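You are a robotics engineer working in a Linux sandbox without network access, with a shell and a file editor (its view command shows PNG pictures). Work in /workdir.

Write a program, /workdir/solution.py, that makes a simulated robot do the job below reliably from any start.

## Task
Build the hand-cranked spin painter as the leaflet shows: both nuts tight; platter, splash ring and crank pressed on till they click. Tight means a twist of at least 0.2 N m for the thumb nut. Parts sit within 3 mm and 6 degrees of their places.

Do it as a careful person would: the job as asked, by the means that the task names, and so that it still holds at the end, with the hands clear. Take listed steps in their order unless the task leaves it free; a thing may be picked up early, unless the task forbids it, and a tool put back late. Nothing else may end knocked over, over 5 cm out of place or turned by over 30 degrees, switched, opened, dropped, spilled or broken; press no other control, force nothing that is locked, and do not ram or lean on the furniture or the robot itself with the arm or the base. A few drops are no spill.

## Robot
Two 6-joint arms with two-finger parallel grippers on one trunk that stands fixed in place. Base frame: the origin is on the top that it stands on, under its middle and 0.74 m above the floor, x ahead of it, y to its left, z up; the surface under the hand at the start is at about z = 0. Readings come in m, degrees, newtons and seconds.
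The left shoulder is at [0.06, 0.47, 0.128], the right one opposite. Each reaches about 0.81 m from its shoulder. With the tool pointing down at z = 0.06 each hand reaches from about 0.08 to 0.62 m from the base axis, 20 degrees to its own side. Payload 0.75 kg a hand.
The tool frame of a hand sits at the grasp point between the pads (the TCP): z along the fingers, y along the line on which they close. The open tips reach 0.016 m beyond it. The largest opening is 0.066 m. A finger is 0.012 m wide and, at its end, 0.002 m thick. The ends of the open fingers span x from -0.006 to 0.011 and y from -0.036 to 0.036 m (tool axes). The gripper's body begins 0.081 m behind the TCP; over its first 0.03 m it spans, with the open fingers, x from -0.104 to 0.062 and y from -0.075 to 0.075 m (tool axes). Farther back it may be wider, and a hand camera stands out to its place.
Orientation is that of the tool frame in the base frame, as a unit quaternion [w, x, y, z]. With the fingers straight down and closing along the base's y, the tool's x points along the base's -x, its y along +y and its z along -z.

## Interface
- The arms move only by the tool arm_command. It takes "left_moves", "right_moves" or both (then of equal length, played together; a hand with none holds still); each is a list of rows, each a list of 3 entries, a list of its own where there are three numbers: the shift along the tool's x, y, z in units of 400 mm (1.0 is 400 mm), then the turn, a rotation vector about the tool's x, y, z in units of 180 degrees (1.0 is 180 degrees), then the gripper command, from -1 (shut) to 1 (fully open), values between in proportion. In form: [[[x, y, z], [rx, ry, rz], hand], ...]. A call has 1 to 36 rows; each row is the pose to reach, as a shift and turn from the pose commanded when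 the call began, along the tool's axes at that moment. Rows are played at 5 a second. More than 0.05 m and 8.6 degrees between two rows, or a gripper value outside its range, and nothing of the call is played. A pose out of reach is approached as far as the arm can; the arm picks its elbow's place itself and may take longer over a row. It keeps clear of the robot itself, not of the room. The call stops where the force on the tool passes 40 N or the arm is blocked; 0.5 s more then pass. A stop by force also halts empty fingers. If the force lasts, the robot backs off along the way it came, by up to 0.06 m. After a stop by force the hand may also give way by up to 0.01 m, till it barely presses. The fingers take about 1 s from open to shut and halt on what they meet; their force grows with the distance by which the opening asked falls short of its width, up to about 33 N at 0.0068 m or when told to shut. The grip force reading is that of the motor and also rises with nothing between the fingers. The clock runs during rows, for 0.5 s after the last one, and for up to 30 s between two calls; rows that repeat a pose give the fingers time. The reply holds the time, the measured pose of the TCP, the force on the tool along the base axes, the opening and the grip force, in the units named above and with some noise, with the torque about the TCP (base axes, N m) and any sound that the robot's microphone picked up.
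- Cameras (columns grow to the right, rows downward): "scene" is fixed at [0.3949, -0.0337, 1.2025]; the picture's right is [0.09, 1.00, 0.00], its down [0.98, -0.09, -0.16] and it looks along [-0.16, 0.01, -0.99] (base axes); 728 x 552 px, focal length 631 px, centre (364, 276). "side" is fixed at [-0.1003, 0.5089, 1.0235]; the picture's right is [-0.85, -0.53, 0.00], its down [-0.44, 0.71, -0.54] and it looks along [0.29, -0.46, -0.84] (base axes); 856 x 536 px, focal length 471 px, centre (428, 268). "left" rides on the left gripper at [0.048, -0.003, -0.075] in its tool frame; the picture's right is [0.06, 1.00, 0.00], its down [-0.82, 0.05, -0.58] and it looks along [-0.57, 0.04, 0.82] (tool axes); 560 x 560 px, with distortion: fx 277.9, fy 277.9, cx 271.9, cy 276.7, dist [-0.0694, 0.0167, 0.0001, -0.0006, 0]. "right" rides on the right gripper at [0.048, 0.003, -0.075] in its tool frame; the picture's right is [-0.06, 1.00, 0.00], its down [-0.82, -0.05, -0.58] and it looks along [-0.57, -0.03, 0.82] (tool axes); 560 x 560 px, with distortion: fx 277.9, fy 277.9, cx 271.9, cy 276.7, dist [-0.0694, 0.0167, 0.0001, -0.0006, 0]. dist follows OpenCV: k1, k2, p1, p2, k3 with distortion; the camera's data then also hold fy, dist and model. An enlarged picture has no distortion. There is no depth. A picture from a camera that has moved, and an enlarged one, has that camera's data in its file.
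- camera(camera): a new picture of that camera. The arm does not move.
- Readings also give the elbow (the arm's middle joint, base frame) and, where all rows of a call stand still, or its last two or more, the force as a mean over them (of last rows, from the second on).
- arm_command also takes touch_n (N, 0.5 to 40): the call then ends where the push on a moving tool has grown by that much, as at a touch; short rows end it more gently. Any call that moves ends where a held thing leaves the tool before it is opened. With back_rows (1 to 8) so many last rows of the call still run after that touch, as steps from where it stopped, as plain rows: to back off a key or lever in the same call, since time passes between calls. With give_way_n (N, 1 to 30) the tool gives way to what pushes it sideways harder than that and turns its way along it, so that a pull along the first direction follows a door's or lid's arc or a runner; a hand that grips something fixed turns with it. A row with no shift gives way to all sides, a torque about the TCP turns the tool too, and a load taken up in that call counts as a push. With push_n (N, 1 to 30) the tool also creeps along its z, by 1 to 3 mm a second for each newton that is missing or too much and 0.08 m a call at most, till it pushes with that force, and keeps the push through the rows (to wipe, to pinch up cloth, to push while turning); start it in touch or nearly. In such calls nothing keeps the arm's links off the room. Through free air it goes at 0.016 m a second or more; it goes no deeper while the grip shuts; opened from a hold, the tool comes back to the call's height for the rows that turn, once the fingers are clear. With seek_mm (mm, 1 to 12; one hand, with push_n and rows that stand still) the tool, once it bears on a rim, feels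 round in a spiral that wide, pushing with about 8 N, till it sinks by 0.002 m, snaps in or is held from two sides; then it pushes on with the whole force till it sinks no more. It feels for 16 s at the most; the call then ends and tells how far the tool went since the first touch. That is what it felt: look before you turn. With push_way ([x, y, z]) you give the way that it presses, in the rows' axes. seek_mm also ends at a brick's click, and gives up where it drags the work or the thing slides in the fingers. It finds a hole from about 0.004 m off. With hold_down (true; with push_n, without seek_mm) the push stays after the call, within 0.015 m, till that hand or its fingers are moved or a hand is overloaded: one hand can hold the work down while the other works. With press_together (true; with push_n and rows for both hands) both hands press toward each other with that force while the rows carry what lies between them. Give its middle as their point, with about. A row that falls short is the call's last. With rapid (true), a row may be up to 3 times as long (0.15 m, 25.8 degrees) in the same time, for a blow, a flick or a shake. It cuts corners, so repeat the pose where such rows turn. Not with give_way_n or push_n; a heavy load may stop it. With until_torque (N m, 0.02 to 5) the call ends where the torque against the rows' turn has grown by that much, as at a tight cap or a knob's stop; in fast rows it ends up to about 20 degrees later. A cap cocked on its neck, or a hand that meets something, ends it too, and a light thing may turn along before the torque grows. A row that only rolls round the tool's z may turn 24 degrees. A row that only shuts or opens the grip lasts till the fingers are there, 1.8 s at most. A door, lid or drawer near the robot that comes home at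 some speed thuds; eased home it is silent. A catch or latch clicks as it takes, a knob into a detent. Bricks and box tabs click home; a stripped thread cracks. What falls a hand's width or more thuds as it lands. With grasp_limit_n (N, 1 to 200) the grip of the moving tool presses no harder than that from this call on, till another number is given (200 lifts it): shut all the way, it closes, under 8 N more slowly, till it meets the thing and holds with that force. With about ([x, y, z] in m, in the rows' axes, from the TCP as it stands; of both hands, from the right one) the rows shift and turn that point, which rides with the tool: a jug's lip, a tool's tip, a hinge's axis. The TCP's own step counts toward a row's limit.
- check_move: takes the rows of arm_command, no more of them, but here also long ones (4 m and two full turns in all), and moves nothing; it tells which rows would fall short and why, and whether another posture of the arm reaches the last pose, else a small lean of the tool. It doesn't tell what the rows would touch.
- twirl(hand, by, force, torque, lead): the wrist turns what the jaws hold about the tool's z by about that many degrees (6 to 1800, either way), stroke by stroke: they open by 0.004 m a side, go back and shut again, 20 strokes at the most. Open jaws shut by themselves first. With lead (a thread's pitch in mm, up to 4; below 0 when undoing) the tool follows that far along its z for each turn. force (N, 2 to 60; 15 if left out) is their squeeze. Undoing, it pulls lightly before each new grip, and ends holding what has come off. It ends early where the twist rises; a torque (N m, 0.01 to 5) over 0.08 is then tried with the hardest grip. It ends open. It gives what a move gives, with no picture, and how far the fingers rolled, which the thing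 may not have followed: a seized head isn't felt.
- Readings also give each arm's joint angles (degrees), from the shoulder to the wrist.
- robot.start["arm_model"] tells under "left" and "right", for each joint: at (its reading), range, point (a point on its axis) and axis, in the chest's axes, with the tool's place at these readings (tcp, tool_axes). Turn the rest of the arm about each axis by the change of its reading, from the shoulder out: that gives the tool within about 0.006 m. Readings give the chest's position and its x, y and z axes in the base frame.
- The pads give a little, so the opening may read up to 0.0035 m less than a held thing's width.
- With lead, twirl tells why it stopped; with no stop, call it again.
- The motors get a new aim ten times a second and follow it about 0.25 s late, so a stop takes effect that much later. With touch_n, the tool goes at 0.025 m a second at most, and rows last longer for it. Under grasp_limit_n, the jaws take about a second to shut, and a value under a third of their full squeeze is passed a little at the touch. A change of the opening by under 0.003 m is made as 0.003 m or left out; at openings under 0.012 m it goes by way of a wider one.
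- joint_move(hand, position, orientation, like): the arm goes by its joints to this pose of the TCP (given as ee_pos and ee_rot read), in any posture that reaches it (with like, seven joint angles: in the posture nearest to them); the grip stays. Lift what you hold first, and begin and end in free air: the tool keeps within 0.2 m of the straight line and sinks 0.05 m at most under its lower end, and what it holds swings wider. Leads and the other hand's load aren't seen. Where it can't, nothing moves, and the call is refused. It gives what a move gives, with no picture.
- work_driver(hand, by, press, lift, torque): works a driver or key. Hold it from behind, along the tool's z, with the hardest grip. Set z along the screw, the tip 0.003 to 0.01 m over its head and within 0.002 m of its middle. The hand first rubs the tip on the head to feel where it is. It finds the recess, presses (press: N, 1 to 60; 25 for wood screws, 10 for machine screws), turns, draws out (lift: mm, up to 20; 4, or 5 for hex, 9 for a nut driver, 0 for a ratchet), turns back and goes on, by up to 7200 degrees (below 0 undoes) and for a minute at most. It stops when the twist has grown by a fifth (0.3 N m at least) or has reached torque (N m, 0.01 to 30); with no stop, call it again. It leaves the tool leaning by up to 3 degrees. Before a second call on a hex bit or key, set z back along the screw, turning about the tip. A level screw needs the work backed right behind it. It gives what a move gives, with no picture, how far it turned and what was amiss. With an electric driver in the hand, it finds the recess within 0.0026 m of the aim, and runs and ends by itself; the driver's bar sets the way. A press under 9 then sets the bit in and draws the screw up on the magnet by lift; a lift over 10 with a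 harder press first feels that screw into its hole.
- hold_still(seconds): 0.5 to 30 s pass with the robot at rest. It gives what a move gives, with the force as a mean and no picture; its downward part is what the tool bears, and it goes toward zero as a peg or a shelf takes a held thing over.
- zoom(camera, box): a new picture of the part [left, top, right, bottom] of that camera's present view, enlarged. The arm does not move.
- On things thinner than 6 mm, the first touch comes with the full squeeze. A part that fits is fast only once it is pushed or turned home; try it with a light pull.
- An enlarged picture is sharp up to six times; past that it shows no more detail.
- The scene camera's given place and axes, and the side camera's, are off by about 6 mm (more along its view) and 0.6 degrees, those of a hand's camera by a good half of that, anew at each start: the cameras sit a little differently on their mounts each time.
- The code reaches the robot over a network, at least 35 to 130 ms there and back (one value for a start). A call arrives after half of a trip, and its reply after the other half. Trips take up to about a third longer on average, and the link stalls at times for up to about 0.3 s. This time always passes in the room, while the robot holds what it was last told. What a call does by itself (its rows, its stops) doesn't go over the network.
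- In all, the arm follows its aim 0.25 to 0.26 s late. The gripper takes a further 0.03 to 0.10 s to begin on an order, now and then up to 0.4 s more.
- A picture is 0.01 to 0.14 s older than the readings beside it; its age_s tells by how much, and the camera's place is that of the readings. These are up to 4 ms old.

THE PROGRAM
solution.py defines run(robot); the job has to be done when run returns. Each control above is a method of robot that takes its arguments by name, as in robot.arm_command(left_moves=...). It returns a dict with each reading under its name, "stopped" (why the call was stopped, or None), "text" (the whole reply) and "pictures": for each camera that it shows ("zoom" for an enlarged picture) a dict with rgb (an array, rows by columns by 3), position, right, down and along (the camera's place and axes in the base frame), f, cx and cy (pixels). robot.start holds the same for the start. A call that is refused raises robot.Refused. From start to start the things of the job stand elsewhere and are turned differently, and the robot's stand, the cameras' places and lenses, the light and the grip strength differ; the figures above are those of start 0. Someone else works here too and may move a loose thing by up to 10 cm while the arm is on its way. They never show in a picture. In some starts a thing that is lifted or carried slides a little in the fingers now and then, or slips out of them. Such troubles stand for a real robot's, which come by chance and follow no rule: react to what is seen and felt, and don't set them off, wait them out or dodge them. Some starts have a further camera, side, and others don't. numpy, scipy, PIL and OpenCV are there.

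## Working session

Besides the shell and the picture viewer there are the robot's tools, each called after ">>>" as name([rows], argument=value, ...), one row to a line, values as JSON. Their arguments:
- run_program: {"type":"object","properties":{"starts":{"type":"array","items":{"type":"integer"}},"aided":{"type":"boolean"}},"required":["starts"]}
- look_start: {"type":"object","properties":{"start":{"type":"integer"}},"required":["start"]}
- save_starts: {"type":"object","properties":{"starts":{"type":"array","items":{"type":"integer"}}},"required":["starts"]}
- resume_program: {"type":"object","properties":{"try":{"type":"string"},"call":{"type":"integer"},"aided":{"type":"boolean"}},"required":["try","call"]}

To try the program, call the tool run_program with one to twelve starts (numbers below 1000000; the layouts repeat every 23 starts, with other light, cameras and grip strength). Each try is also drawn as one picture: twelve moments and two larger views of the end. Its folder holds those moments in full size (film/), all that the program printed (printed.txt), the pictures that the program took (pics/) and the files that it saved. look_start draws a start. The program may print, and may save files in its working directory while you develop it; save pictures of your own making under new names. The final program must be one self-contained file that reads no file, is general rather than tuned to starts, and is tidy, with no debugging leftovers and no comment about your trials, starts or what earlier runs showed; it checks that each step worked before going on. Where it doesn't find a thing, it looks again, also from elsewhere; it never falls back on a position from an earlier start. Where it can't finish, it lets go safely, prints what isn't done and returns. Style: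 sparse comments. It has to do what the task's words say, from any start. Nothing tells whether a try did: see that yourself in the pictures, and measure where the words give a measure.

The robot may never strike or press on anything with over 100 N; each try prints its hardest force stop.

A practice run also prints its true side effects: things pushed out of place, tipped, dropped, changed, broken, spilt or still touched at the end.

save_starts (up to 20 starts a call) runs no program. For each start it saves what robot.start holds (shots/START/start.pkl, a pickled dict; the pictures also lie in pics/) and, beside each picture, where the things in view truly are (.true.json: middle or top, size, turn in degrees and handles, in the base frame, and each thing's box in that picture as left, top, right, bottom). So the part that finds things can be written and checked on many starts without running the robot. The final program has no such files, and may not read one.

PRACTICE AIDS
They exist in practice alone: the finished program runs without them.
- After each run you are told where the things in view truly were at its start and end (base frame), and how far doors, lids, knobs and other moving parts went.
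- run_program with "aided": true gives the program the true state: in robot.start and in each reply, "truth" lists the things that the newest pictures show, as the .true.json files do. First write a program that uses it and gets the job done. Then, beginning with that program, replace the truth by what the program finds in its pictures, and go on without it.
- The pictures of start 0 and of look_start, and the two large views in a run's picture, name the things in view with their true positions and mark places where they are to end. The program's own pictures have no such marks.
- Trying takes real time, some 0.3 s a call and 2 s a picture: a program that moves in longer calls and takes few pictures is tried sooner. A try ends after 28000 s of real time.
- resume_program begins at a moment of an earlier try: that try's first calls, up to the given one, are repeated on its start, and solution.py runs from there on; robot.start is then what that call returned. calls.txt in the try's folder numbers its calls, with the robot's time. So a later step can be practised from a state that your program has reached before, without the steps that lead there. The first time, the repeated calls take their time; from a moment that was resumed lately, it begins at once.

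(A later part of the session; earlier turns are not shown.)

View /workdir/v/f.png

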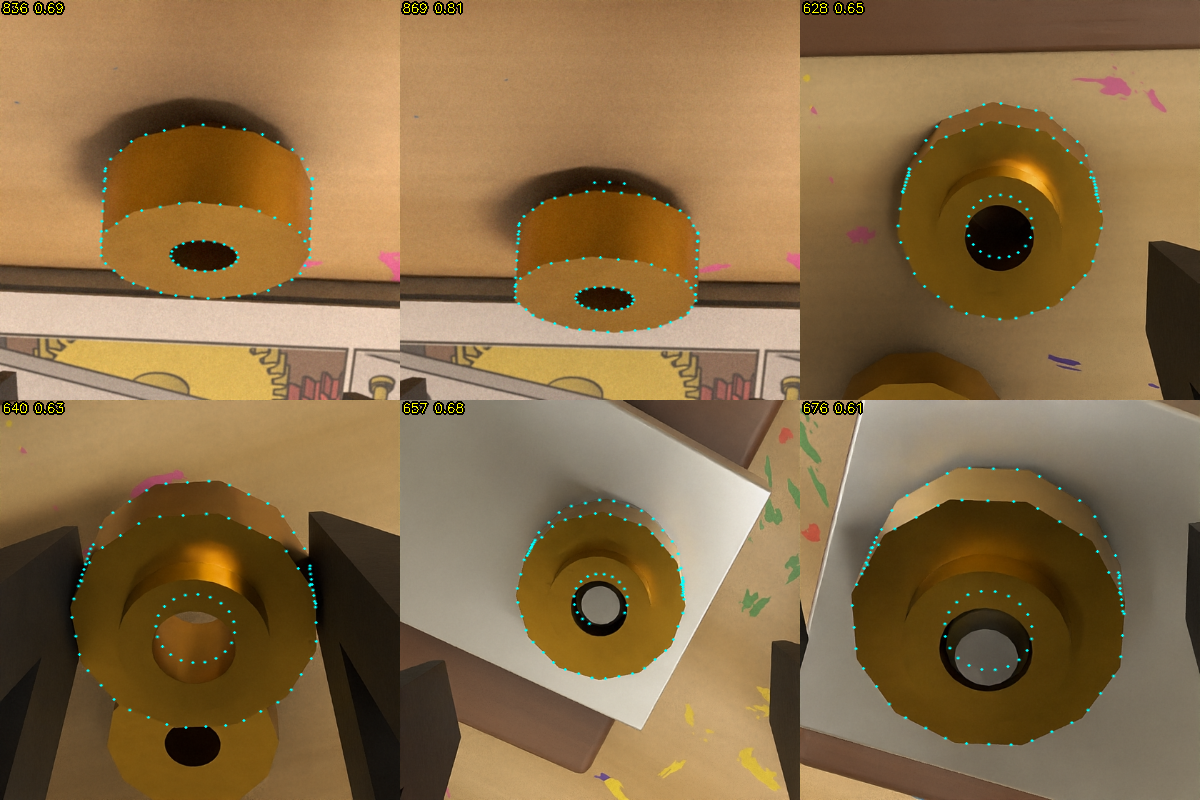

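```bash
cd /workdir; ls; wc -l src/*.py dev/*.py; cat src/e_kinds.py
```

```text
dev
pics
runs
shots
solution.py
src
start0
v
   155 src/a_core.py
   161 src/a_solids.py
   252 src/b_arm.py
    97 src/c_calib.py
    98 src/d_fit.py
   133 src/e_kinds.py
   157 src/f_find.py
   250 src/g_room.py
   185 src/h_survey.py
   183 src/i_hands.py
   400 src/j_build.py
    28 dev/an.py
    68 dev/ba.py
    43 dev/base0.py
    22 dev/c1.py
    43 dev/calrun.py
    31 dev/d1.py
    42 dev/d2.py
    19 dev/d3.py
    73 dev/devwrap.py
    50 dev/dims.py
    23 dev/e1.py
     9 dev/e10.py
    10 dev/e11.py
    11 dev/e12.py
    18 dev/e2.py
    18 dev/e3.py
    33 dev/e4.py
    26 dev/e5.py
    35 dev/e6.py
    20 dev/e7.py
    20 dev/e8.py
    17 dev/e9.py
     4 dev/ed.py
     9 dev/f1.py
    21 dev/f2.py
    12 dev/final.py
    30 dev/fitk.py
    70 dev/fuzz.py
    26 dev/g1.py
    34 dev/g2.py
    42 dev/g3.py
    43 dev/g4.py
    22 dev/h1.py
    12 dev/h2.py
    25 dev/inject.py
    25 dev/kin0.py
     8 dev/l1.py
    18 dev/l2.py
    25 dev/l3.py
    11 dev/last.py
     9 dev/lg.py
    89 dev/lib.py
     7 dev/m1.py
    12 dev/m2.py
    20 dev/main.py
    46 dev/maindrop.py
    20 dev/mainnoside.py
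     9 dev/mk.py
     5 dev/mkfinal.py
    13 dev/mont.py
    15 dev/names.py
    22 dev/p1.py
    12 dev/p2.py
    19 dev/p3.py
     8 dev/p4.py
    10 dev/p5.py
    14 dev/p6.py
     8 dev/p7.py
    10 dev/q1.py
    20 dev/q2.py
    10 dev/q3.py
    10 dev/q4.py
     4 dev/q5.py
     8 dev/q6.py
    10 dev/r1.py
    21 dev/r2.py
    12 dev/r3.py
    20 dev/selfcol.py
    20 dev/stiff.py
    14 dev/t1.py
    14 dev/t2.py
    30 dev/t3.py
    64 dev/t4.py
    12 dev/t5.py
    16 dev/t6.py
    22 dev/tq.py
    23 dev/tune.py
    16 dev/u1.py
     7 dev/u2.py
     3 dev/u3.py
     4 dev/vf.py
    12 dev/w1.py
    23 dev/w2.py
    11 dev/w3.py
    25 dev/x1.py
    32 dev/x2.py
    36 dev/x3.py
    34 dev/x4.py
    29 dev/x5.py
    48 dev/x6.py
    21 dev/y1.py
     6 dev/y2.py
    10 dev/y3.py
    10 dev/y4.py
    12 dev/y5.py
    22 dev/y6.py
    17 dev/z1.py
    27 dev/z2.py
    12 dev/z3.py
    23 dev/z4.py
  4285 total


# ---------------------------------------------------------------- the kit

SMALL, MEDIUM, LARGE, POST = -58.8, -13.5, 66.8, 145.0
ON_RIM, ON_BOARD = (90, 0, 0), (0, 0, 18)


def lying(height, slope=0.0, side=1):
    return shift(z=height * MM) @ turn(1, slope * DEG) @ turn(0, side * np.pi / 2)


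class Kind:
    """A sort of part: z up from its underside, x along it. It looks alike every `period` degrees.

    `rests` are the poses in which it is laid out, `falls` those (tilt, spin, floor) in which it may end when dropped.
    """

    def __init__(self, name, paints, solids, period=0, rests=(), coloured=None, falls=()):
        self.name, self.paints, self.solids, self.period = name, paints.split(), solids, period * DEG
        self.coloured = solids[:coloured]
        points = hull(self.coloured)
        self.coloured_hull = points[ConvexHull(points).vertices]
        self.rests = list(rests) or [np.eye(4)]
        self.hull = hull(solids)
        self.height, self.radius = self.hull[:, 2].max(), norm(self.hull[:, :2]).max()
        self.falls = []
        for tilt, spin, floor in falls:
            T = turn(1, tilt * DEG) @ turn(2, spin * DEG)
            self.falls.append(shift(z=floor * MM - bool(tilt) * apply(T, self.hull)[:, 2].min()) @ T)


def gear(count, *steps):
    heights = [10] + [top for _, top in steps]
    return [Round(1.25 * count + 2.3, 0, 10, count=count)] + [
        Round(radius, low, top, bevel=1) for (radius, top), low in zip(steps, heights)]


BASE = Kind("base", "brown", [Block((-165, -62.3, 0), (165, 62.3, 16.5))]
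            + [Round(3, 18, 47, bevel=1, x=x) for x in (SMALL, MEDIUM, LARGE)]
            + [Round(4, 18, 76, bevel=1, x=x) for x in (-POST, POST)], 360, coloured=1)
COLLAR = Kind("axle collar", "white", [Round(10, 0, 8, bore=3.35)], falls=[ON_RIM, ON_BOARD])
SMALL_GEAR = Kind("small gear", "blue", gear(12, (9.95, 26), (5.9, 50), (4, 60)), 30, falls=[(105, 0, 0), ON_BOARD])
MEDIUM_GEAR = Kind("medium gear", "red", gear(24, (10, 26)), 15)
LARGE_GEAR = Kind("large gear", "yellow", gear(40, (12, 26), (7, 40), (4, 52)), 9)
SPACER = Kind("long spacer", "black", [Round(11, 0, 35, bore=4.45)], falls=[ON_RIM, ON_BOARD, (90, 0, 18)])
BRIDGE = Kind("bridge plate", "white", [Block((-163, -24, 0), (163, 24, 8), [(-POST, 4.7), (POST, 4.7), (LARGE, 7.7)]),
                                        Round(12, 8, 17, bore=6.6, x=SMALL)], 360, [shift(z=12 * MM), np.eye(4)], 1)
WASHER = Kind("washer", "white", [Round(12, 0, 2, bore=4.35)], 0, [shift(z=13 * MM)],
              falls=[(0, 0, 0), (25, 0, 5), (35, 0, 0), ON_BOARD])
NUT = Kind("thumb nut", "brass", [Round(13.1, 2.8, 13.3).showing(
    (polygon(13, 12, 15), 4.3), (polygon(13, 12, 15), 13.3), (circle(4.3), 13.3)), Round(8, 0, 2.8)],
           30, coloured=1, falls=[ON_RIM, ON_BOARD])
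TUB = Kind("splash tub", "pink", [Round(62, 0, 56, bore=58.85), Round(58.85, 0, 4, bore=15), Round(15.7, 4, 11, bore=12.55)])
PLATTER = Kind("platter", "black sheen", [
    Round(39.4, 12, 14.8).showing((polygon(39.4, 20), 14.5), (polygon(38.4, 20), 15.8)),
    Block((-16.4, -16.4, 15.8), (16.4, 16.4, 25)).showing(
        (polygon(16.4, 4, 45), 15.8), (polygon(16.4, 4, 45), 25), (polygon(15.3, 4, 45), 26.7))], 90,
    falls=[(21, spin, 0) for spin in (0, 22, 45, 68)])
CANVAS = Kind("small blank canvas", "cream", [Block((-24.9, -24.9, 0), (24.9, 24.9, 17.4))], 90)
RING = Kind("splash ring", "white", [
    Round(66.1, 0, 9.2, bore=46.2).showing((circle(66.1), 9.2), (circle(46.2), 6.2)),
    Round(49.4, 9.2, 22.4, bore=46.2).showing((circle(49.4), 22.4), (circle(46.2), 22.4))])
CRANK = Kind("crank", "green", [Round(12, 0, 14, bore=4.15), Block((10, -6.3, 0), (45.8, 6.3, 7)),
                                Round(8, 7, 33.4, bevel=1.8, x=38)], 360,
             [lying(12, 6), lying(12, 6, -1), np.eye(4)], 2)
WASHER_REST = Kind("washer rest", "brown", [Block((-45, -16, 0), (45, 16, 5))]
                   + [Block((x - 5, -16, 5), (x + 5, 16, 13)) for x in (-26, 26)], 180)
BRIDGE_REST = Kind("bridge rest", "brown", [Block((-94, -8, 0), (94, 8, 4))]
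                   + [Block((x - 6, -22, 0), (x + 6, 22, 12)) for x in (-100, 100)], 180)
LEAFLET = placed([Block((0, -210, 0), (0.5, 210, 305))], turn(1, 30 * DEG))


class Grip:
    """Where the fingertips pinch a part (mm), and the part's width there. With a roll they come from its side."""

    def __init__(self, width, z, x=0.0, y=0.0, yaws=(0, 180), force=200, rolls=(0,), pitch=60, faces=None):
        self.width, self.force, self.opening = width * MM, force, min((width + 12) * MM, Arm.OPEN)
        self.height, self.faces = z * MM, faces
        self.tools = [shift(x * MM, y * MM, z * MM) @ turn(0, roll * DEG)
                      @ tool_pose(5 * MM * abs(np.sin(lean)) * UP, yaw * DEG, lean) @ inv(PINCH)
                      for roll in rolls for yaw in yaws for lean in np.arange(-pitch, pitch + 1, 10) * DEG]

    def fits(self, width):
        return max(self.width - 4.5 * MM, 0.8 * MM) < width < self.width + 3 * MM


def sideways(width, z, x=0.0, up=1):
    """A grip across a round part that lies on its side."""
    return Grip(width, z, x=x, y=-4 * up, yaws=[90, -90], rolls=[-90 * up], pitch=20)


GRIPS = {
    COLLAR: [Grip(20, 2.8, yaws=[0]), sideways(20, 4)],
    SMALL_GEAR: [Grip(19.9, 15, yaws=[0, 15]), sideways(19.9, 20)],
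    MEDIUM_GEAR: [Grip(20, 14, yaws=[0])],
    LARGE_GEAR: [Grip(24, 14, yaws=[0])],
    SPACER: [Grip(22, 20, yaws=[0]), sideways(22, 17.5)],
    BRIDGE: [Grip(48, 1.5)],
    WASHER: [Grip(24, -2.5, yaws=[0])],
    NUT: [Grip(26, 2.5, x=-3.5, yaws=[0]), sideways(26, 8)],
    TUB: [Grip(31.4, 5.5, yaws=[0])],
    PLATTER: [Grip(33.4, 17.5, yaws=[0])],
    CANVAS: [Grip(49.8, 5, yaws=[0], force=12)],
    RING: [Grip(3.2, 11, y=47.8)],
    CRANK: [Grip(24, 5), Grip(16, 22, x=38, yaws=[90, -90]), sideways(16, 22, 38), sideways(16, 22, 38, -1),
            *(Grip(14, 7, y=-5 * up, rolls=np.array([-90, -75, -105]) * up, pitch=40, faces=UP) for up in (1, -1))],
}


class Seat:
    """A part's place on the base (mm): where it ends, at what height it meets its host, and how far off it may be then.

    `lean` is how far the hand may lean there, in degrees.
    """

    def __init__(self, kind, x, z, mouth, host=BASE, play=1.1, lean=62, yaw=0, period=None):
        self.kind, self.host, self.depth, self.play, self.lean = kind, host, (mouth - z) * MM, play * MM, lean * DEG
        self.at, self.period = flat(x * MM, 0, z * MM, yaw * DEG), period * DEG if period else kind.period


SEATS = [*(Seat(COLLAR, x, 18, 47) for x in (SMALL, MEDIUM, LARGE)),
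         Seat(SMALL_GEAR, SMALL, 26, 47), Seat(MEDIUM_GEAR, MEDIUM, 26, 47), Seat(LARGE_GEAR, LARGE, 26, 47),
         *(Seat(SPACER, x, 18, 76) for x in (-POST, POST)),
         Seat(BRIDGE, 0, 53, 77),
         *(Seat(WASHER, x, 61, 76) for x in (-POST, POST)),
         *(Seat(NUT, x, 63, 76, lean=5) for x in (-POST, POST)),
         Seat(TUB, SMALL, 61, 70, BRIDGE, play=0.65), Seat(PLATTER, SMALL, 75.7, 86, SMALL_GEAR, lean=15),
         Seat(CANVAS, SMALL, 91, 102.5, PLATTER), Seat(RING, SMALL, 111, 117, TUB, lean=15, yaw=90, period=180),
         Seat(CRANK, LARGE, 66, 78, LARGE_GEAR, lean=15)]
KIT = collections.Counter([BASE, *(seat.kind for seat in SEATS)])
STACKS = {WASHER: WASHER_REST, BRIDGE: BRIDGE_REST}
MESHES = {MEDIUM_GEAR: SMALL_GEAR, LARGE_GEAR: MEDIUM_GEAR}
```

```bash
cd /workdir; cat src/g_room.py
```

```text
# ---------------------------------------------------------------- room and routes

class Part:
    def __init__(self, kind, T, score=1.0):
        self.kind, self.T, self.score, self.fitted = kind, T, score, False

    @property
    def solids(self):
        return placed(self.kind.solids, self.T)

    @property
    def footprint(self):
        return footprint(apply(self.T, self.kind.hull))

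    @property
    def support(self):
        """The kind of thing that must be under the part for it to lie at its height; None for the table."""
        floor = min(self.T[2, 3], apply(self.T, self.kind.hull)[:, 2].min())
        return BASE if floor > 16 * MM else STACKS.get(self.kind) if floor > 3 * MM else None


def footprint(points):
    return cv2.convexHull((points[:, :2] / MM).astype(np.float32))


def overlap(a, b):
    return cv2.intersectConvexConvex(a, b)[0] / min(cv2.contourArea(a), cv2.contourArea(b))


def stacked(a, b):
    return any(under.kind in (part.support, STACKS.get(part.kind)) for part, under in ((a, b), (b, a)))


class Room:
    """What stands on the table, and ways for an arm to get past it."""

    SHEET = np.mgrid[0:1, -0.21:0.211:0.015, 0:0.31:0.015].reshape(3, -1).T
    TENT = np.r_[apply(turn(1, 30 * DEG), SHEET), apply(shift(0.305) @ turn(1, -30 * DEG), SHEET)]
    CRUISE = 0.085

    def __init__(self, arms):
        self.parts, self.leaflet, self.spread = [], None, [0.0]
        self.tried = []
        feet = [shift(*arm.shoulder[:2]) for arm in arms]
        self.feet = [[Round(50, 0, 70)], *([Round(118, 0, 15).moved(T)] for T in feet)]
        pole = Round(28, 0, 450).moved(shift(z=0.08) @ turn(1, -20 * DEG))
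        self.body = hull([*sum(self.feet, []), pole, *(Round(70, 15, 110).moved(T) for T in feet)])
        self.dice = np.random.default_rng(0)

    def solids(self, *skip):
        return [solid for part in self.parts if part not in skip for solid in part.solids]

    def taken(self):
        """Footprints of the robot and the leaflet."""
        return [footprint(hull(foot)) for foot in self.feet] + [footprint(apply(self.leaflet, self.TENT))]

    def rise(self, part, T):
        """How far over a pose a part has to be to be clear of what stands in or under it."""
        points = hull(self.solids(part))
        inside = box(*np.array([part.kind.hull.min(0) - UP, part.kind.hull.max(0) + UP]) / MM).moved(T).distance(points) < 0
        return HOVER + max(0.0, points[inside, 2].max(initial=0) - T[2, 3]) * upright(T)

    def obstacles(self, *skip):
        """Points, each with the distance to keep from it."""
        groups = [(self.body, 5 * MM)] + [(apply(part.T, part.kind.hull), 0) for part in self.parts if part not in skip]
        if self.leaflet is not None:
            groups.append((apply(self.leaflet, self.TENT), 14 * MM))
        return np.concatenate([np.c_[points, np.full(len(points), pad)] for points, pad in groups])

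    def clearance(self, arm, q, width, obstacles, load=()):
        """The least room, up to 3 cm, round arm, hand and load; the table is not counted."""
        shoulder, elbow, _, tool = arm.stand() @ np.array(arm.chain(q + arm.bias(q)))
        hand = placed([*HAND, *fingers(width), *load], tool)
        near = obstacles[norm(obstacles[:, :3] - tool[:3, 3]) < 0.26]
        high = obstacles[obstacles[:, 2] > 0.15]
        gaps = [(solid.distance(near[:, :3]) - near[:, 3]).min(initial=0.03) for solid in hand]
        gaps.append((FOREARM.moved(elbow).distance(high[:, :3]) - high[:, 3]).min(initial=0.03))
        gaps.append(arm.shoulder_room(q))
        # Walls may stand close beyond the shoulder, the outermost part and the leaflet.
        side, corners = np.sign(arm.shoulder[1]), hull(hand[:len(HAND)])
        outermost = max(side * arm.shoulder[1] - 0.02, *(side * y for y in self.spread))
        walls = [outermost + 0.11 - (side * corners[:, 1]).max(),
                 max(0.112, outermost + 0.13 - side * arm.shoulder[1])
                 - (side * (apply(shoulder, UPPER_ARM.hull) - arm.shoulder)[:, 1]).max()]
        if self.leaflet is not None:
            walls.append(self.leaflet[0, 3] + 0.25 - corners[:, 0].max())
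        return min(*gaps, max(min(walls), 4 * min(walls)), corners[:, 2].min() - 0.01)

    @staticmethod
    def via(arm, q, height, radius):
        """Joints for the tool raised to a height and, as asked or as needed, drawn in towards the shoulder."""
        T = arm.tool(q)
        T[2, 3] = max(T[2, 3], height)
        out = (T[:3, 3] - arm.shoulder) * (1, 1, 0)
        pulls = (norm(out) - radius if radius else 0) + np.arange(0, 0.3, 0.01)
        options = arm.joints(np.array([shift(*-pull * unit(out)) for pull in pulls]) @ T)
        return options[np.isfinite(options[:, 0]).argmax()]

    def route(self, arm, goal, width, load=()):
        """Waypoints from where the arm is to some joints: up, across at cruising height and down, or round about."""
        obstacles, ends = self.obstacles(), np.array([arm.q, goal])
        tools, hand = arm.tool(ends), hull([*fingers(width), *load])
        at_ends = np.array([self.clearance(arm, q, width, obstacles, load) for q in ends])
        lows = np.array([apply(T, hand)[:, 2].min() for T in tools])

        def spare(q):
            T = arm.tool(q)
            away = T[:3, 3] - tools[:, :3, 3]
            over = apply(T, hand)[:, 2].min() - min(self.CRUISE, *(lows + 2 * (norm(away[:, :2]) - 0.025).clip(0)))
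            wanted = min(18 * MM, *(at_ends - 2 * MM + 0.15 * norm(away)))
            return over + 8 * MM if over < -8 * MM else self.clearance(arm, q, width, obstacles, load) - wanted

        heights = self.CRUISE + (tools[:, 2, 3] - lows).max() + np.array([0, 0.035, 0.07, 0.11, 0.16])
        usual = [self.via(arm, q, *way) for q in ends for way in itertools.product(heights, (None, 0.45, 0.33))]
        for count, allowance in ((0, 0), (60, 0), (200, -4 * MM)):
            others = ends + self.dice.normal(size=(count, 2, 6)) * (9, 10, 13, 0, 12, 30) * DEG
            stops = [q for q in [*usual, *others.reshape(-1, 6)] if arm.allows(q) and spare(q) >= allowance]
            way = shortest_way(arm, np.array([*ends, *stops]), lambda q: spare(q) >= allowance)
            if way is not None:
                return way
        raise Failed("there is no clear way for the arm")


def shortest_way(arm, stops, free):
    """The shortest chain of stops from the first to the second along which all joints are free, or None."""
    tips = arm.tool(stops)[:, :3, 3]
    lengths = norm(tips - tips[:, None]) + 0.08 * abs(stops - stops[:, None]).max(-1) + 0.02
    clear = functools.cache(lambda a, b: all(map(free, arm.rows([stops[b]], stops[a], 0.02))))
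    for _ in range(300):
        before, chain = dijkstra(lengths, indices=0, return_predecessors=True)[1], [1]
        if before[1] < 0:
            return None
        while chain[0]:
            chain.insert(0, before[chain[0]])
        legs = [sorted(leg) for leg in zip(chain, chain[1:])]
        a, b = next((leg for leg in legs if not clear(*leg)), (0, 0))
        if a == b:
            return list(stops[chain[1:]])
        lengths[a, b] = lengths[b, a] = 0
    return None


Stance = collections.namedtuple("Stance", "cost tool hover")
Plan = collections.namedtuple("Plan", "cost part goal seat arm grip pick place")
HOVER = 0.022
SURE = 0.75
LEAN = 62 * DEG


def spun(T, period):
    """All poses in which a part looks as it does at T."""
    return T @ turn(2, np.arange(0, 2 * np.pi - 1e-3, period or 15 * DEG))


def stances(arm, tools, rise, lean=LEAN):
    """The usable ones of these tool poses, cheapest first, with the joints that hover over each."""
    tools = tools[(-tools[:, 2, 2] > np.cos(lean)) & (abs(tools[:, 2, 1]) < 0.3)]
    if not len(tools):
        return []
    q, hover = arm.joints(tools), arm.joints(shift(z=rise) @ tools)
    leans = np.arccos(np.clip(-tools[:, 2, 2], -1, 1))
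    costs = (leans / (15 * DEG)) ** 2 + ((50 - hover[:, 2] / DEG).clip(0) / 14) ** 2 + (q[:, 5] / (130 * DEG)) ** 4
    usable = np.isfinite(costs) & (hover[:, 2] > 22 * DEG)
    return sorted((Stance(*s) for s in zip(costs[usable], tools[usable], hover[usable])), key=lambda s: s.cost)


def best_stance(room, arm, options, width, obstacles, bound):
    best = Stance(bound, None, None)
    for stance in options:
        if stance.cost >= best.cost:
            break
        gap = min(room.clearance(arm, q, width, obstacles) for q in (arm.joints(stance.tool), stance.hover))
        tried = sum(norm(difference(stance.tool, T) * (20, 20, 20, 1, 1, 0.5)) < 0.15 for T in room.tried)
        cost = stance.cost + (max(0.0, 10 * MM - gap) / (5 * MM)) ** 2 + 2 * tried ** 2
        digs = stance.tool[2, 2] > -0.99 and hull(placed(fingers(width)[::2], stance.tool))[:, 2].min() < -2.5 * MM
        if gap > 1.5 * MM and cost < best.cost and not digs:
            best = stance._replace(cost=cost)
    return best if best.tool is not None else None


def pick_rise(kind, T, G):
    """How far over its grip the hand waits and looks."""
    return HOVER + max(0.0, apply(T, kind.hull)[:, 2].max() - (T @ G @ PINCH)[2, 3])


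def plan_carry(room, arms, part, start, goals, seat=None, bound=40.0):
    """The cheapest arm, grip and stances for carrying a part to one of some poses, on a seat or not; or None."""
    kind, obstacles, choices, best = part.kind, room.obstacles(part), [], None
    rise, lean = (room.rise(part, goals[0]), seat.lean) if seat else (HOVER, LEAN)
    for arm, grip in itertools.product(arms, GRIPS[kind][:1] if seat else GRIPS[kind]):
        for G in grip.tools:
            places = stances(arm, goals @ G, rise, lean)
            picks = places and stances(arm, spun(start, kind.period) @ G, pick_rise(kind, start, G))
            if picks:
                choices.append((picks[0].cost + places[0].cost, arm, grip, G, picks, places))
    for least, arm, grip, G, picks, places in sorted(choices, key=lambda choice: choice[0]):
        if least >= bound:
            break
        pick = best_stance(room, arm, picks, grip.opening, obstacles, bound - places[0].cost)
        place = pick and best_stance(room, arm, places, grip.opening, obstacles, bound - pick.cost)
        if place:
            bound = pick.cost + place.cost
            best = Plan(bound, part, place.tool @ inv(G), seat, arm, grip, pick, place)
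    return best


def free_spots(room, arms, part):
    """Some places on the table with room for a part, in easy reach of one arm or of both."""
    spots = np.mgrid[0.08:room.leaflet[0, 3]:0.015, -0.33:0.331:0.015].reshape(2, -1).T
    outlines = room.taken() + [other.footprint for other in room.parts if other is not part]
    gaps = np.array([min(-cv2.pointPolygonTest(outline, tuple(spot / MM), True) for outline in outlines)
                     for spot in spots]) * MM - part.kind.radius
    spots, crowded = spots[gaps > 0.015], ((0.05 - gaps[gaps > 0.015]).clip(0) / 0.02) ** 2
    reach = np.array([((norm(spots - arm.shoulder[:2]) - 0.38) / 0.1) ** 2 for arm in arms])
    chosen = []
    for costs in (*reach, reach.sum(0)):
        few = []
        for spot in spots[np.argsort(costs + crowded)]:
            if len(few) < 3 and all(norm(spot - other) > 0.06 for other in few):
                few.append(spot)
        chosen += few
    return chosen


def plan_relay(room, arms, part, goals, seat, bound):
    """A first carry to a free spot, from which a second one gets the part to its seat; or None."""
    best = None
    for spot in free_spots(room, arms, part):
        first = plan_carry(room, arms, part, part.T, spun(shift(*spot), 0), None, bound)
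        second = first and plan_carry(room, arms, part, first.goal, goals, seat, bound - first.cost)
        if second:
            best = first._replace(cost=first.cost + second.cost)
            bound = best.cost - 0.5
    return best


def plan_turn(room, arms, part, goals, seat, bound):
    """A carry that leaves a lying part on its side, but so that a hand can then set it upright; or None."""
    best, rest = None, inv(flat(*part.T[:2, 3], 0.0, yaw_of(part.T))) @ part.T
    for spot in free_spots(room, arms, part):
        for T in spun(shift(*spot), 45 * DEG) @ rest:
            first = plan_carry(room, arms, part, part.T, spun(T, part.kind.period), None, bound)
            second = first and (plan_carry(room, arms, part, T, spun(shift(*spot), 0), None, bound - first.cost)
                                or plan_carry(room, arms, part, T, goals, seat, bound - first.cost))
            if second:
                best = first._replace(cost=first.cost + second.cost)
                bound = best.cost - 0.5
    return best
```

```bash
cd /workdir; cat src/j_build.py
```

```text
# ---------------------------------------------------------------- building

HUB = shift(0.3 * MM, 0, PINCH[2, 3])


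def likeliest(misses, play):
    """The best place to try for a hole, from where it was expected, after these places have failed."""
    spots = np.mgrid[-3:3.1:0.25, -3:3.1:0.25, 0:1].reshape(3, -1).T * MM
    belief = np.exp(-norm(spots) / (0.6 * MM))
    for miss in misses:
        belief *= 1.03 - np.exp(-(norm((spots - miss)[:, :2]) / play) ** 4)
    return spots[(np.exp(-(norm(spots[:, None] - spots) / (0.9 * play)) ** 2) @ belief).argmax()]


class Workshop(Handling):
    """Fits the parts one by one."""

    ATTEMPTS = 8

    def __init__(self, robot):
        super().__init__(robot)
        self.tried_seat, self.fastened = None, set()

    def work_solids(self):
        return placed([solid for part in self.work for solid in part.solids], inv(self.part(BASE).T))

    def covers(self):
        """What may hide the work: loose parts, and the one that is in the hand or may be on its seat by now."""
        loose, seat = self.room.solids(*self.work), self.tried_seat
        if self.held:
            return loose + placed(self.held.kind.solids, self.carried)
        return loose + (placed(seat.kind.solids, self.goal(seat)) if seat else [])

    def move_work(self, T):
        """Notes that the base, with all that is on it, stands at this pose."""
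        D = T @ inv(self.part(BASE).T)
        for part in self.work:
            part.T = D @ part.T

    def goal(self, seat):
        base, host = self.part(BASE), self.part(seat.host)
        T = base.T @ seat.at
        T[:2, 3] = (host.T @ seat.at if seat.host in (BASE, BRIDGE) else host.T)[:2, 3]
        if seat.kind is CANVAS:
            T[:3, :3] = host.T[:3, :3]
        if seat.kind in MESHES:
            other = self.part(MESHES[seat.kind])
            phase = wrap(yaw_of(other.T) - yaw_of(base.T), other.kind.period) / other.kind.period
            T = T @ turn(2, np.pi + (0.5 - phase) * seat.kind.period)
        return T

    def find_work(self):
        """Looks for the base far and wide, with the fixed camera."""
        base, solids, covers = self.part(BASE), self.work_solids(), self.covers()
        uv = self.fixed["scene"].project(base.T[:3, 3])
        low = np.clip(uv - 160, 0, self.fixed["scene"].size - 320)
        picture = self.fixed_view("scene", (*low, *(low + 320)))
        starts = [search(solids, base.T @ turn(2, yaw), picture, shift(*base.T[:3, 3]), np.array([0.12, 0.12, 0, 0, 0, 0]))[0]
                  for yaw in np.arange(-40, 41, 5) * DEG]
        fits = [match(solids, T, picture, [8 * MM, 8 * MM, 0, 0, 0, 4 * DEG], others=placed(covers, T @ inv(base.T)))
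                for T in [base.T, *starts]]
        T, score = max(fits, key=lambda fit: fit[1] - 0.05 * (fit is not fits[0]))
        dbg('find_work', six(difference(T, base.T)), '%.2f %.2f' % (score, fits[0][1]))
        if score > 0.4:
            self.move_work(T)

    def track(self, seat, least=0.0):
        """Measures where the work stands now, for it slides easily. A smaller move than `least` is ignored."""
        picture, fits, base = self.hand_view(self.active), [], self.part(BASE)
        pivot, others = shift(*self.goal(seat)[:3, 3]), self.covers()
        for reach, swing in ((6 * MM, 1.5 * DEG), (25 * MM, 6 * DEG)):
            fits.append(match(self.work_solids(), base.T, picture, [reach, reach, 0, 0, 0, swing], pivot, others))
            if fits[-1][1] > 0.55:
                break
        T, score = max(fits, key=lambda fit: fit[1])
        if score < 0.4:
            raise Failed("the base was not where it had been seen")
        if norm(difference(T @ inv(base.T) @ pivot, pivot)[:3]) >= least:
            self.move_work(T)

    def sight(self, seat):
        """Measures the pin or rim that takes this seat's part."""
        self.track(seat)
        if seat.kind is BRIDGE:
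            return
        host, board = self.part(seat.host), seat.host in (BASE, BRIDGE)
        mouth = self.goal(seat)[:3, 3] + seat.depth * UP
        pegs = [solid for solid in host.kind.solids[board:] if norm((host.T @ solid.at)[:2, 3] - mouth[:2]) < 3 * MM]
        picture = self.hand_view(self.active, mouth, 20 * MM + host.kind.radius * (seat.host in (PLATTER, TUB)))
        swing = 0 if board else min(host.kind.period / 2, 45 * DEG if seat.kind is CANVAS else 4 * DEG)
        T, score = match(pegs, host.T, picture, [2.5 * MM, 2.5 * MM, 0, 0, 0, swing], others=self.room.solids(host))
        dbg('sight', six(difference(T, host.T)), '%.2f' % score)
        if score < 0.35:
            raise Failed(f"the place of the {seat.kind.name} is not seen")
        if seat.host is BASE:
            self.move_work(T)
        else:
            host.T = T
        if seat.kind in MESHES:
            other = self.part(MESHES[seat.kind])
            other.T = match(other.kind.solids, other.T, self.close_up(other.kind, other.T, 5 * MM),
                            [MM, MM, 0, 0, 0, other.kind.period / 2], others=self.room.solids(other))[0]

    def upright(self, goal):
        """The tool's pose that holds the part where it is, but turned as at the goal."""
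        return frame(goal[:3, :3], self.carried[:3, 3]) @ inv(self.hold)

    def wiggle(self, goal, size):
        """Works the held part to and fro in several directions, bearing down lightly."""
        arm, kind, middle = self.active, self.held.kind, shift(*self.carried[:3, 3])
        outward = arm.outward(middle[:3, 3])
        sway = 2.5 * MM / kind.radius * (kind.period > 0)
        strokes = [np.r_[4 * MM * np.cos(a) * outward + 6 * MM * np.sin(a) * np.cross(UP, outward), 0, 0, sway * s]
                   for a, s in zip(np.array([0, 90, 45, 135]) * DEG, (0, 0, 1, -1))]
        steps = [size * k * stroke for stroke in strokes for k in (1, 1, -1, -1, 1, 1, -1, -1)] + [np.zeros(6)]
        q = arm.joints(np.array([nudge(middle, step) @ self.upright(goal) for step in steps]))
        arm.play(arm.rows(arm.lead(q, 0) + arm.give(self.hold, -4.5 * UP), arm.aim))

    def sink(self, goal, height):
        """Slides the held part down to a height over its seat, wiggling it where it catches."""
        for size in (0, 0.8, 1.0, 1.3, 1.0, 1.5):
            if size:
                self.wiggle(goal, size)
                dbg('wiggled', size, six(difference(self.carried, goal)), self.active.force)
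            self.lower(np.r_[self.carried[:2, 3], goal[2, 3] + height], 4 * MM, 4 + 3 * size)
            self.feel()
            dbg('sunk', '%.1f' % (height / MM), six(difference(self.carried, goal)), '%.1f' % (excess(self.held.kind, self.carried, goal) / MM - height / MM), self.active.force)
            if excess(self.held.kind, self.carried, goal) < height + 2.8 * MM:
                return
        raise Failed(f"the {self.held.kind.name} does not go down")

    def enter(self, seat, tool):
        """Sets the held part on its pin, trying elsewhere where it meets the rim. Returns the pose to go on to."""
        kind, misses = seat.kind, []
        leeway = (0.6 if kind.radius > 0.06 else 1.2) * DEG
        goal = self.carry(self.goal(seat), tool, self.room.rise(self.held, self.goal(seat)), leeway)
        for attempt in range(8):
            if kind is not TUB:  # The tub hides the work from the camera.
                self.track(seat, (0.7 if attempt else 1.2) * MM)
            goal = equivalent(kind, self.goal(seat), goal)
            aim = goal[:3, 3] + likeliest(misses, seat.play)
            self.approach(aim + (seat.depth + 2 * MM) * UP, self.hold, 0.8 * MM)
            for wiggling in (False, True):
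                if wiggling:
                    self.wiggle(goal, 0.8)
                    aim[:2] = self.carried[:2, 3]
                self.lower(aim + max(seat.depth - 4.5 * MM, MM) * UP, 2.2 * MM, 3.0)
                self.feel()
                height = excess(kind, self.carried, goal)
                dbg('peck' + 'W' * wiggling, (aim - goal[:3, 3])[:2] / MM, six(difference(self.carried, goal)), '%.1f' % ((height - seat.depth) / MM), self.active.force)
                if height < max(seat.depth - 2.4 * MM, 4 * MM):
                    return goal
                if not wiggling:
                    misses.append(self.carried[:3, 3] - goal[:3, 3])
                if kind is RING or height > seat.depth + (1.2 if attempt else -0.5) * MM:
                    break
            self.lift(11 * MM)
            self.feel()
            if norm(difference(goal, self.carried)[3:]) > 1.3 * leeway:
                goal = self.carry(goal, tool, seat.depth + 14 * MM, leeway)
        raise Failed(f"the {kind.name} does not go on")

    def press(self, joints):
        """Bears down ever harder, in the posture that `joints` gives, until something clicks."""
        arm = self.active
        arm.sounds.clear()
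        for force in (6, 10, 14, 18, 22, 26, 30, 33, 36, 46):
            reply = arm.play(np.linspace(arm.aim, arm.bear(joints(), PINCH, -force * UP), 4)[1:])
            dbg('   press', force, (arm.tool() @ PINCH)[:3, 3] / MM, arm.force, arm.width)
            if reply["stopped"] or arm.sounds:
                break
        arm.relax()
        return bool(arm.sounds)

    def stand_over(self, T, period, tools, rise, opening, skip=()):
        """Brings the better placed hand over a pose, ready to take one of these tool poses on it."""
        room, best = self.room, (Stance(60, None, None), None)
        for arm, G in itertools.product(self.arms.values(), tools):
            options = stances(arm, spun(T, period) @ G, rise)
            if stance := best_stance(room, arm, options, opening, room.obstacles(*skip), best[0].cost):
                best = stance, arm
        stance, arm = best
        if arm is None:
            raise Failed("no hand can get there")
        room.tried.append(stance.tool)
        self.go(arm, stance.hover, opening)

    def press_ring(self, seat, ring):
        """The ring only snaps under a push through its middle, so the open fingers wedge into its opening."""
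        top, middle = shift(z=RING.height) @ flat(*ring.T[:3, 3], yaw_of(self.part(CANVAS).T)), shift(2.5 * MM)
        self.stand_over(top, CANVAS.period, [tool_pose((0, 0, 0), 0) @ inv(middle)], 35 * MM, Arm.OPEN, [ring])
        arm = self.active
        ring.T, score = match(RING.solids, ring.T, self.close_up(RING, ring.T, 10 * MM), [4 * MM, 4 * MM, 0, 0, 0, 0])
        if score < 0.4:
            raise Failed("the splash ring is not seen on the tub")
        point = ring.T[:3, 3] + RING.height * UP
        self.approach(point, middle, MM)
        for depth in np.arange(2, 12, 2) * MM:
            if arm.force[2] < 5:
                arm.glide(point - depth * UP, middle)
                dbg('   down', ((arm.tool() @ middle)[:3, 3] - point) / MM, arm.force, arm.width)
        clicked = arm.force[2] > 3 and self.press(lambda: arm.q)
        arm.play([arm.aim] * 2, arm.opening(Arm.OPEN - 7 * MM))
        self.lift(45 * MM)
        return clicked

    def regrip(self, nut, hub):
        """Opens, turns the hand back as far as it goes and takes the nut again. Returns the wrist's own drag."""
        arm = self.active
        arm.play([arm.aim], arm.opening(GRIPS[NUT][0].opening))
        arm.anchor()
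        arm.roll(-140 * DEG, 22 * DEG)
        drag = -arm.twist
        T, score = match(NUT.solids, nut.T, self.close_up(NUT, nut.T, 6 * MM), [6 * MM, 6 * MM, 2 * MM, 0, 0, 15 * DEG])
        dbg('nut', pose(T), '%.2f' % score, 'hub', (arm.tool() @ hub)[:3, 3] / MM, '%.2f' % arm.twist)
        if score < 0.3:
            raise Failed("the thumb nut is not seen on its post")
        self.move_work(shift(*(T - nut.T)[:2, 3]) @ self.part(BASE).T)
        nut.T, point = T, np.r_[T[:2, 3], 66 * MM]
        if np.any(abs((arm.tool() @ hub)[:3, 3] - point) > np.array([1.2, 1.2, 2]) * MM):
            arm.glide(point + 8 * MM * UP, hub)
            self.approach(point, hub, MM)
        arm.play([arm.lead(arm.q, 0)] * 3, -1.0, grasp_limit_n=200)
        dbg('  gripped', (arm.tool() @ hub)[:3, 3] / MM, arm.width, '%.2f' % arm.twist, arm.force)
        if not GRIPS[NUT][0].fits(arm.width):
            raise Failed("the fingers missed the thumb nut")
        return drag

    def tighten(self, enough):
        """Turns on, a little at a time, and returns the greatest twist that the wrist gave."""
        arm, twists = self.active, [0.0]
        while len(twists) < 11 and np.mean(twists[-2:]) < enough and arm.aim[5] < 160 * DEG:
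            arm.roll(arm.aim[5] + 4 * DEG, 22 * DEG)
            twists.append(arm.twist)
        arm.roll(arm.q[5], 22 * DEG)
        dbg('tighten', np.array(twists), arm.width)
        return np.convolve(twists, (0.5, 0.5)).max()

    def screw(self, seat, nut):
        """Runs the nut down its post stroke by stroke, and tightens it."""
        arm, grip, drags, borne = self.active, GRIPS[NUT][0], [], None
        if (arm.tool() @ PINCH)[2, 3] > nut.T[2, 3] + NUT.height:
            self.stand_over(nut.T, 0, [tool_pose((0, 0, 3 * MM), 0) @ inv(HUB)], HOVER, grip.opening, [nut])
            arm = self.active
        for _ in range(18):
            drags.append(self.regrip(nut, HUB if borne is None else shift(MM) @ HUB))
            if borne is None:
                start = arm.q[5]
                borne = [] if arm.roll(155 * DEG, 12 * DEG, until_torque=0.12)["stopped"] else None
                nut.T = shift(z=-1.25 * MM * (arm.q[5] - start) / (2 * np.pi)) @ nut.T
                dbg('stroke', '%.0f %.2f' % ((arm.q[5] - start) / DEG, arm.twist), arm.force, arm.width)
                continue
            drag = max(0.05, np.median(drags))
            borne.append(self.tighten(drag + 0.32) - drag)
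            if max(borne) > (0.29 if len(borne) < 3 else 0.23):
                break
            if borne[-1] < 0.1:
                borne = None
        arm.play([arm.aim] * 2, arm.opening(grip.opening))
        self.lift(HOVER + NUT.height)
        return max(borne or [0]) > 0.23

    def spot(self, seat):
        """Looks for a part on or over a seat. Returns its pose and how well the picture agrees."""
        kind = seat.kind
        self.track(seat)
        goal, others = self.goal(seat), [solid for part in self.work for solid in part.solids]
        tilt, spin = 3 * DEG * (kind.radius > 0.035), min(kind.period / 2, 15 * DEG if kind is not PLATTER else 45 * DEG)
        picture = self.close_up(kind, shift(z=seat.depth / 2) @ goal, 10 * MM + seat.depth / 2)
        fits = []
        for height in np.arange(0, seat.depth + 3 * MM, 8 * MM):
            fits.append(match(kind.solids, shift(z=height) @ goal, picture, [MM, MM, 5 * MM, tilt, tilt, spin], others=others))
            if fits[0][1] > 0.6:
                break
        T, score = max(fits, key=lambda fit: fit[1] - 0.08 * (fit is not fits[0]))
        dbg('check', kind.name, six(difference(T, equivalent(kind, goal, T))), '%.2f %.2f' % (score, colour_share(kind, T, picture, others)), 'excess %.1f' % (excess(kind, T, goal) / MM))
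        return T, score * (colour_share(kind, T, picture, others) > 0.2)

    def seated(self, seat, looking=False):
        """The part that is on a seat's pin, if any; looks from other sides where the first view leaves doubt."""
        kind, goal, grip, views = seat.kind, self.goal(seat), GRIPS[seat.kind][0], []
        self.room.parts = [part for part in self.room.parts if part.fitted or part.kind is not kind
                           or norm(part.T[:2, 3] - goal[:2, 3]) > 15 * MM and part.T[2, 3] < 30 * MM]
        for k in range(3):
            if k or not looking:
                rise = pick_rise(kind, goal, grip.tools[0]) + seat.depth
                self.stand_over(goal, seat.period, grip.tools, rise, grip.opening)
            views.append(self.spot(seat))
            if views[-1][1] > 0.55:
                break
        T, score = max(views, key=lambda view: view[1])
        if score > 0.45:
            self.room.parts.append(Part(kind, T, 2.0))
            return self.room.parts[-1]
        return None

    def plan(self, seat, stray=None):
        """The next carry: straight to the seat, or by way of a free spot where that spares an awkward reach."""
        room, arms, goals = self.room, self.arms.values(), spun(self.goal(seat), seat.period)
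        fitted = sum(part.kind is seat.kind for part in self.work)
        self.search({seat.kind: fitted + 1}, 0.55)
        loose = [part for part in room.parts if part.kind is seat.kind and not part.fitted]
        loose = sorted(loose, key=lambda part: -part.score)[:KIT[seat.kind] - fitted]
        loose = [stray] if stray else [part for part in loose if part.score > SURE] or loose
        plans = [plan for part in loose if (plan := plan_carry(room, arms, part, part.T, goals, seat))]
        best = min(plans, key=lambda plan: plan.cost, default=None)
        bound = best.cost - (25 if seat.kind in (WASHER, BRIDGE) else 4) if best else 60
        if bound > 0:
            best = next(filter(None, (plan_relay(room, arms, part, goals, seat, bound) for part in loose)), best)
        if best is None or best.cost > 34:
            bound = 80 if best is None else best.cost
            fallen = [part for part in loose if not upright(part.T)]
            best = next(filter(None, (plan_turn(room, arms, part, goals, seat, bound) for part in fallen)), best)
        if best is None:
            raise Failed(f"no hand can bring the {seat.kind.name}" if loose else f"the {seat.kind.name} is not found")
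        dbg('plan', seat.kind.name, pose(best.part.T), 'direct' if best.seat else 'relay ' + pose(best.goal), best.arm.side, '%.1f %.1f %.1f' % (best.cost, best.pick.cost, best.place.cost), (best.arm.joints(best.pick.tool) / DEG).round(), (best.arm.joints(best.place.tool) / DEG).round())
        room.tried += [best.pick.tool, best.place.tool]
        return best

    def bring(self, seat, stray):
        """Fetches a part, or takes the one that is caught over the seat, and slides it home."""
        kind = seat.kind
        for _ in range(4):
            if (plan := self.plan(seat, stray)).seat:
                break
            self.take(plan)
            self.set_down(plan.goal, plan.place.tool)
        else:
            raise Failed(f"the {kind.name} cannot be brought into reach")
        if norm(plan.part.T[:2, 3] - self.goal(seat)[:2, 3]) > 15 * MM:
            self.go(plan.arm, plan.place.hover, plan.grip.opening)
            self.sight(seat)
        self.take(plan)
        self.tried_seat = seat
        goal = self.enter(seat, plan.place.tool)
        if kind not in (NUT, RING):
            self.sink(goal, MM + max(0.0, 2 * MM - plan.grip.height))
        if kind in (PLATTER, CRANK) and self.press(lambda: plan.arm.joints(self.upright(goal))):
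            self.fastened.add(seat)
        self.release(self.carried if kind is NUT else goal, self.room.rise(plan.part, goal))

    def home(self, seat, part):
        """Whether a part is as far on as it gets before it is screwed or wedged down."""
        off = difference(part.T, equivalent(part.kind, self.goal(seat), part.T))
        if part.kind is NUT:
            return off[2] < 10 * MM
        pressed = part.kind not in (PLATTER, CRANK) or seat in self.fastened
        return seat in self.fastened or pressed and excess(part.kind, part.T, self.goal(seat)) < 2.6 * MM

    def fit(self, seat):
        kind = seat.kind
        part = self.seated(seat) if self.tried_seat is seat else None
        if not (part and self.home(seat, part)):
            self.bring(seat, part)
            part = self.seated(seat, looking=True)
            if not (part and self.home(seat, part)):
                raise Failed(f"the {kind.name} is not on its seat")
        if kind in (NUT, RING) and seat not in self.fastened:
            if not (self.screw if kind is NUT else self.press_ring)(seat, part):
                raise Failed(f"the {kind.name} is not fast")
            self.fastened.add(seat)
            part = self.seated(seat, looking=True)
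            if not part or excess(kind, part.T, self.goal(seat)) > 2.6 * MM:
                self.fastened.remove(seat)
                raise Failed(f"the {kind.name} is not all the way down")
        part.T, part.fitted = flat(*part.T[:2, 3], self.goal(seat)[2, 3], yaw_of(part.T)), True
        self.tried_seat = None

    def regroup(self, seat):
        """After a step has failed: frees the hand, steps back and takes stock again."""
        self.upset.add(seat.kind)
        self.free_hand()
        self.park()
        self.find_work()
        for part in self.room.parts:
            part.score = max(0.85 * part.score, 1.05 * SURE * (part.score > SURE))
        self.room.parts = [part for part in self.room.parts if part.fitted or part.score > 0.3]
        self.take_stock(self.overview(), [*{later.kind for later in SEATS[SEATS.index(seat):]}, WASHER_REST])

    def persist(self, seat):
        self.room.tried = []
        for attempt in range(self.ATTEMPTS):
            try:
                if attempt:
                    self.regroup(seat)
                return self.fit(seat)
            except (*TROUBLES, self.robot.Refused) as trouble:
                dbg('TROUBLE', trouble, '' if isinstance(trouble, Failed) else traceback.format_exc())
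                print(f"{seat.kind.name}: {trouble}")
        raise Failed(f"the {seat.kind.name} could not be fitted")

    def withdraw(self):
        """Puts down what the hand still holds and takes the arm clear of the work."""
        for _ in range(3):
            with contextlib.suppress(*TROUBLES, self.robot.Refused):
                self.free_hand()
                return self.park()
        print("The hand could not be taken clear.")
```

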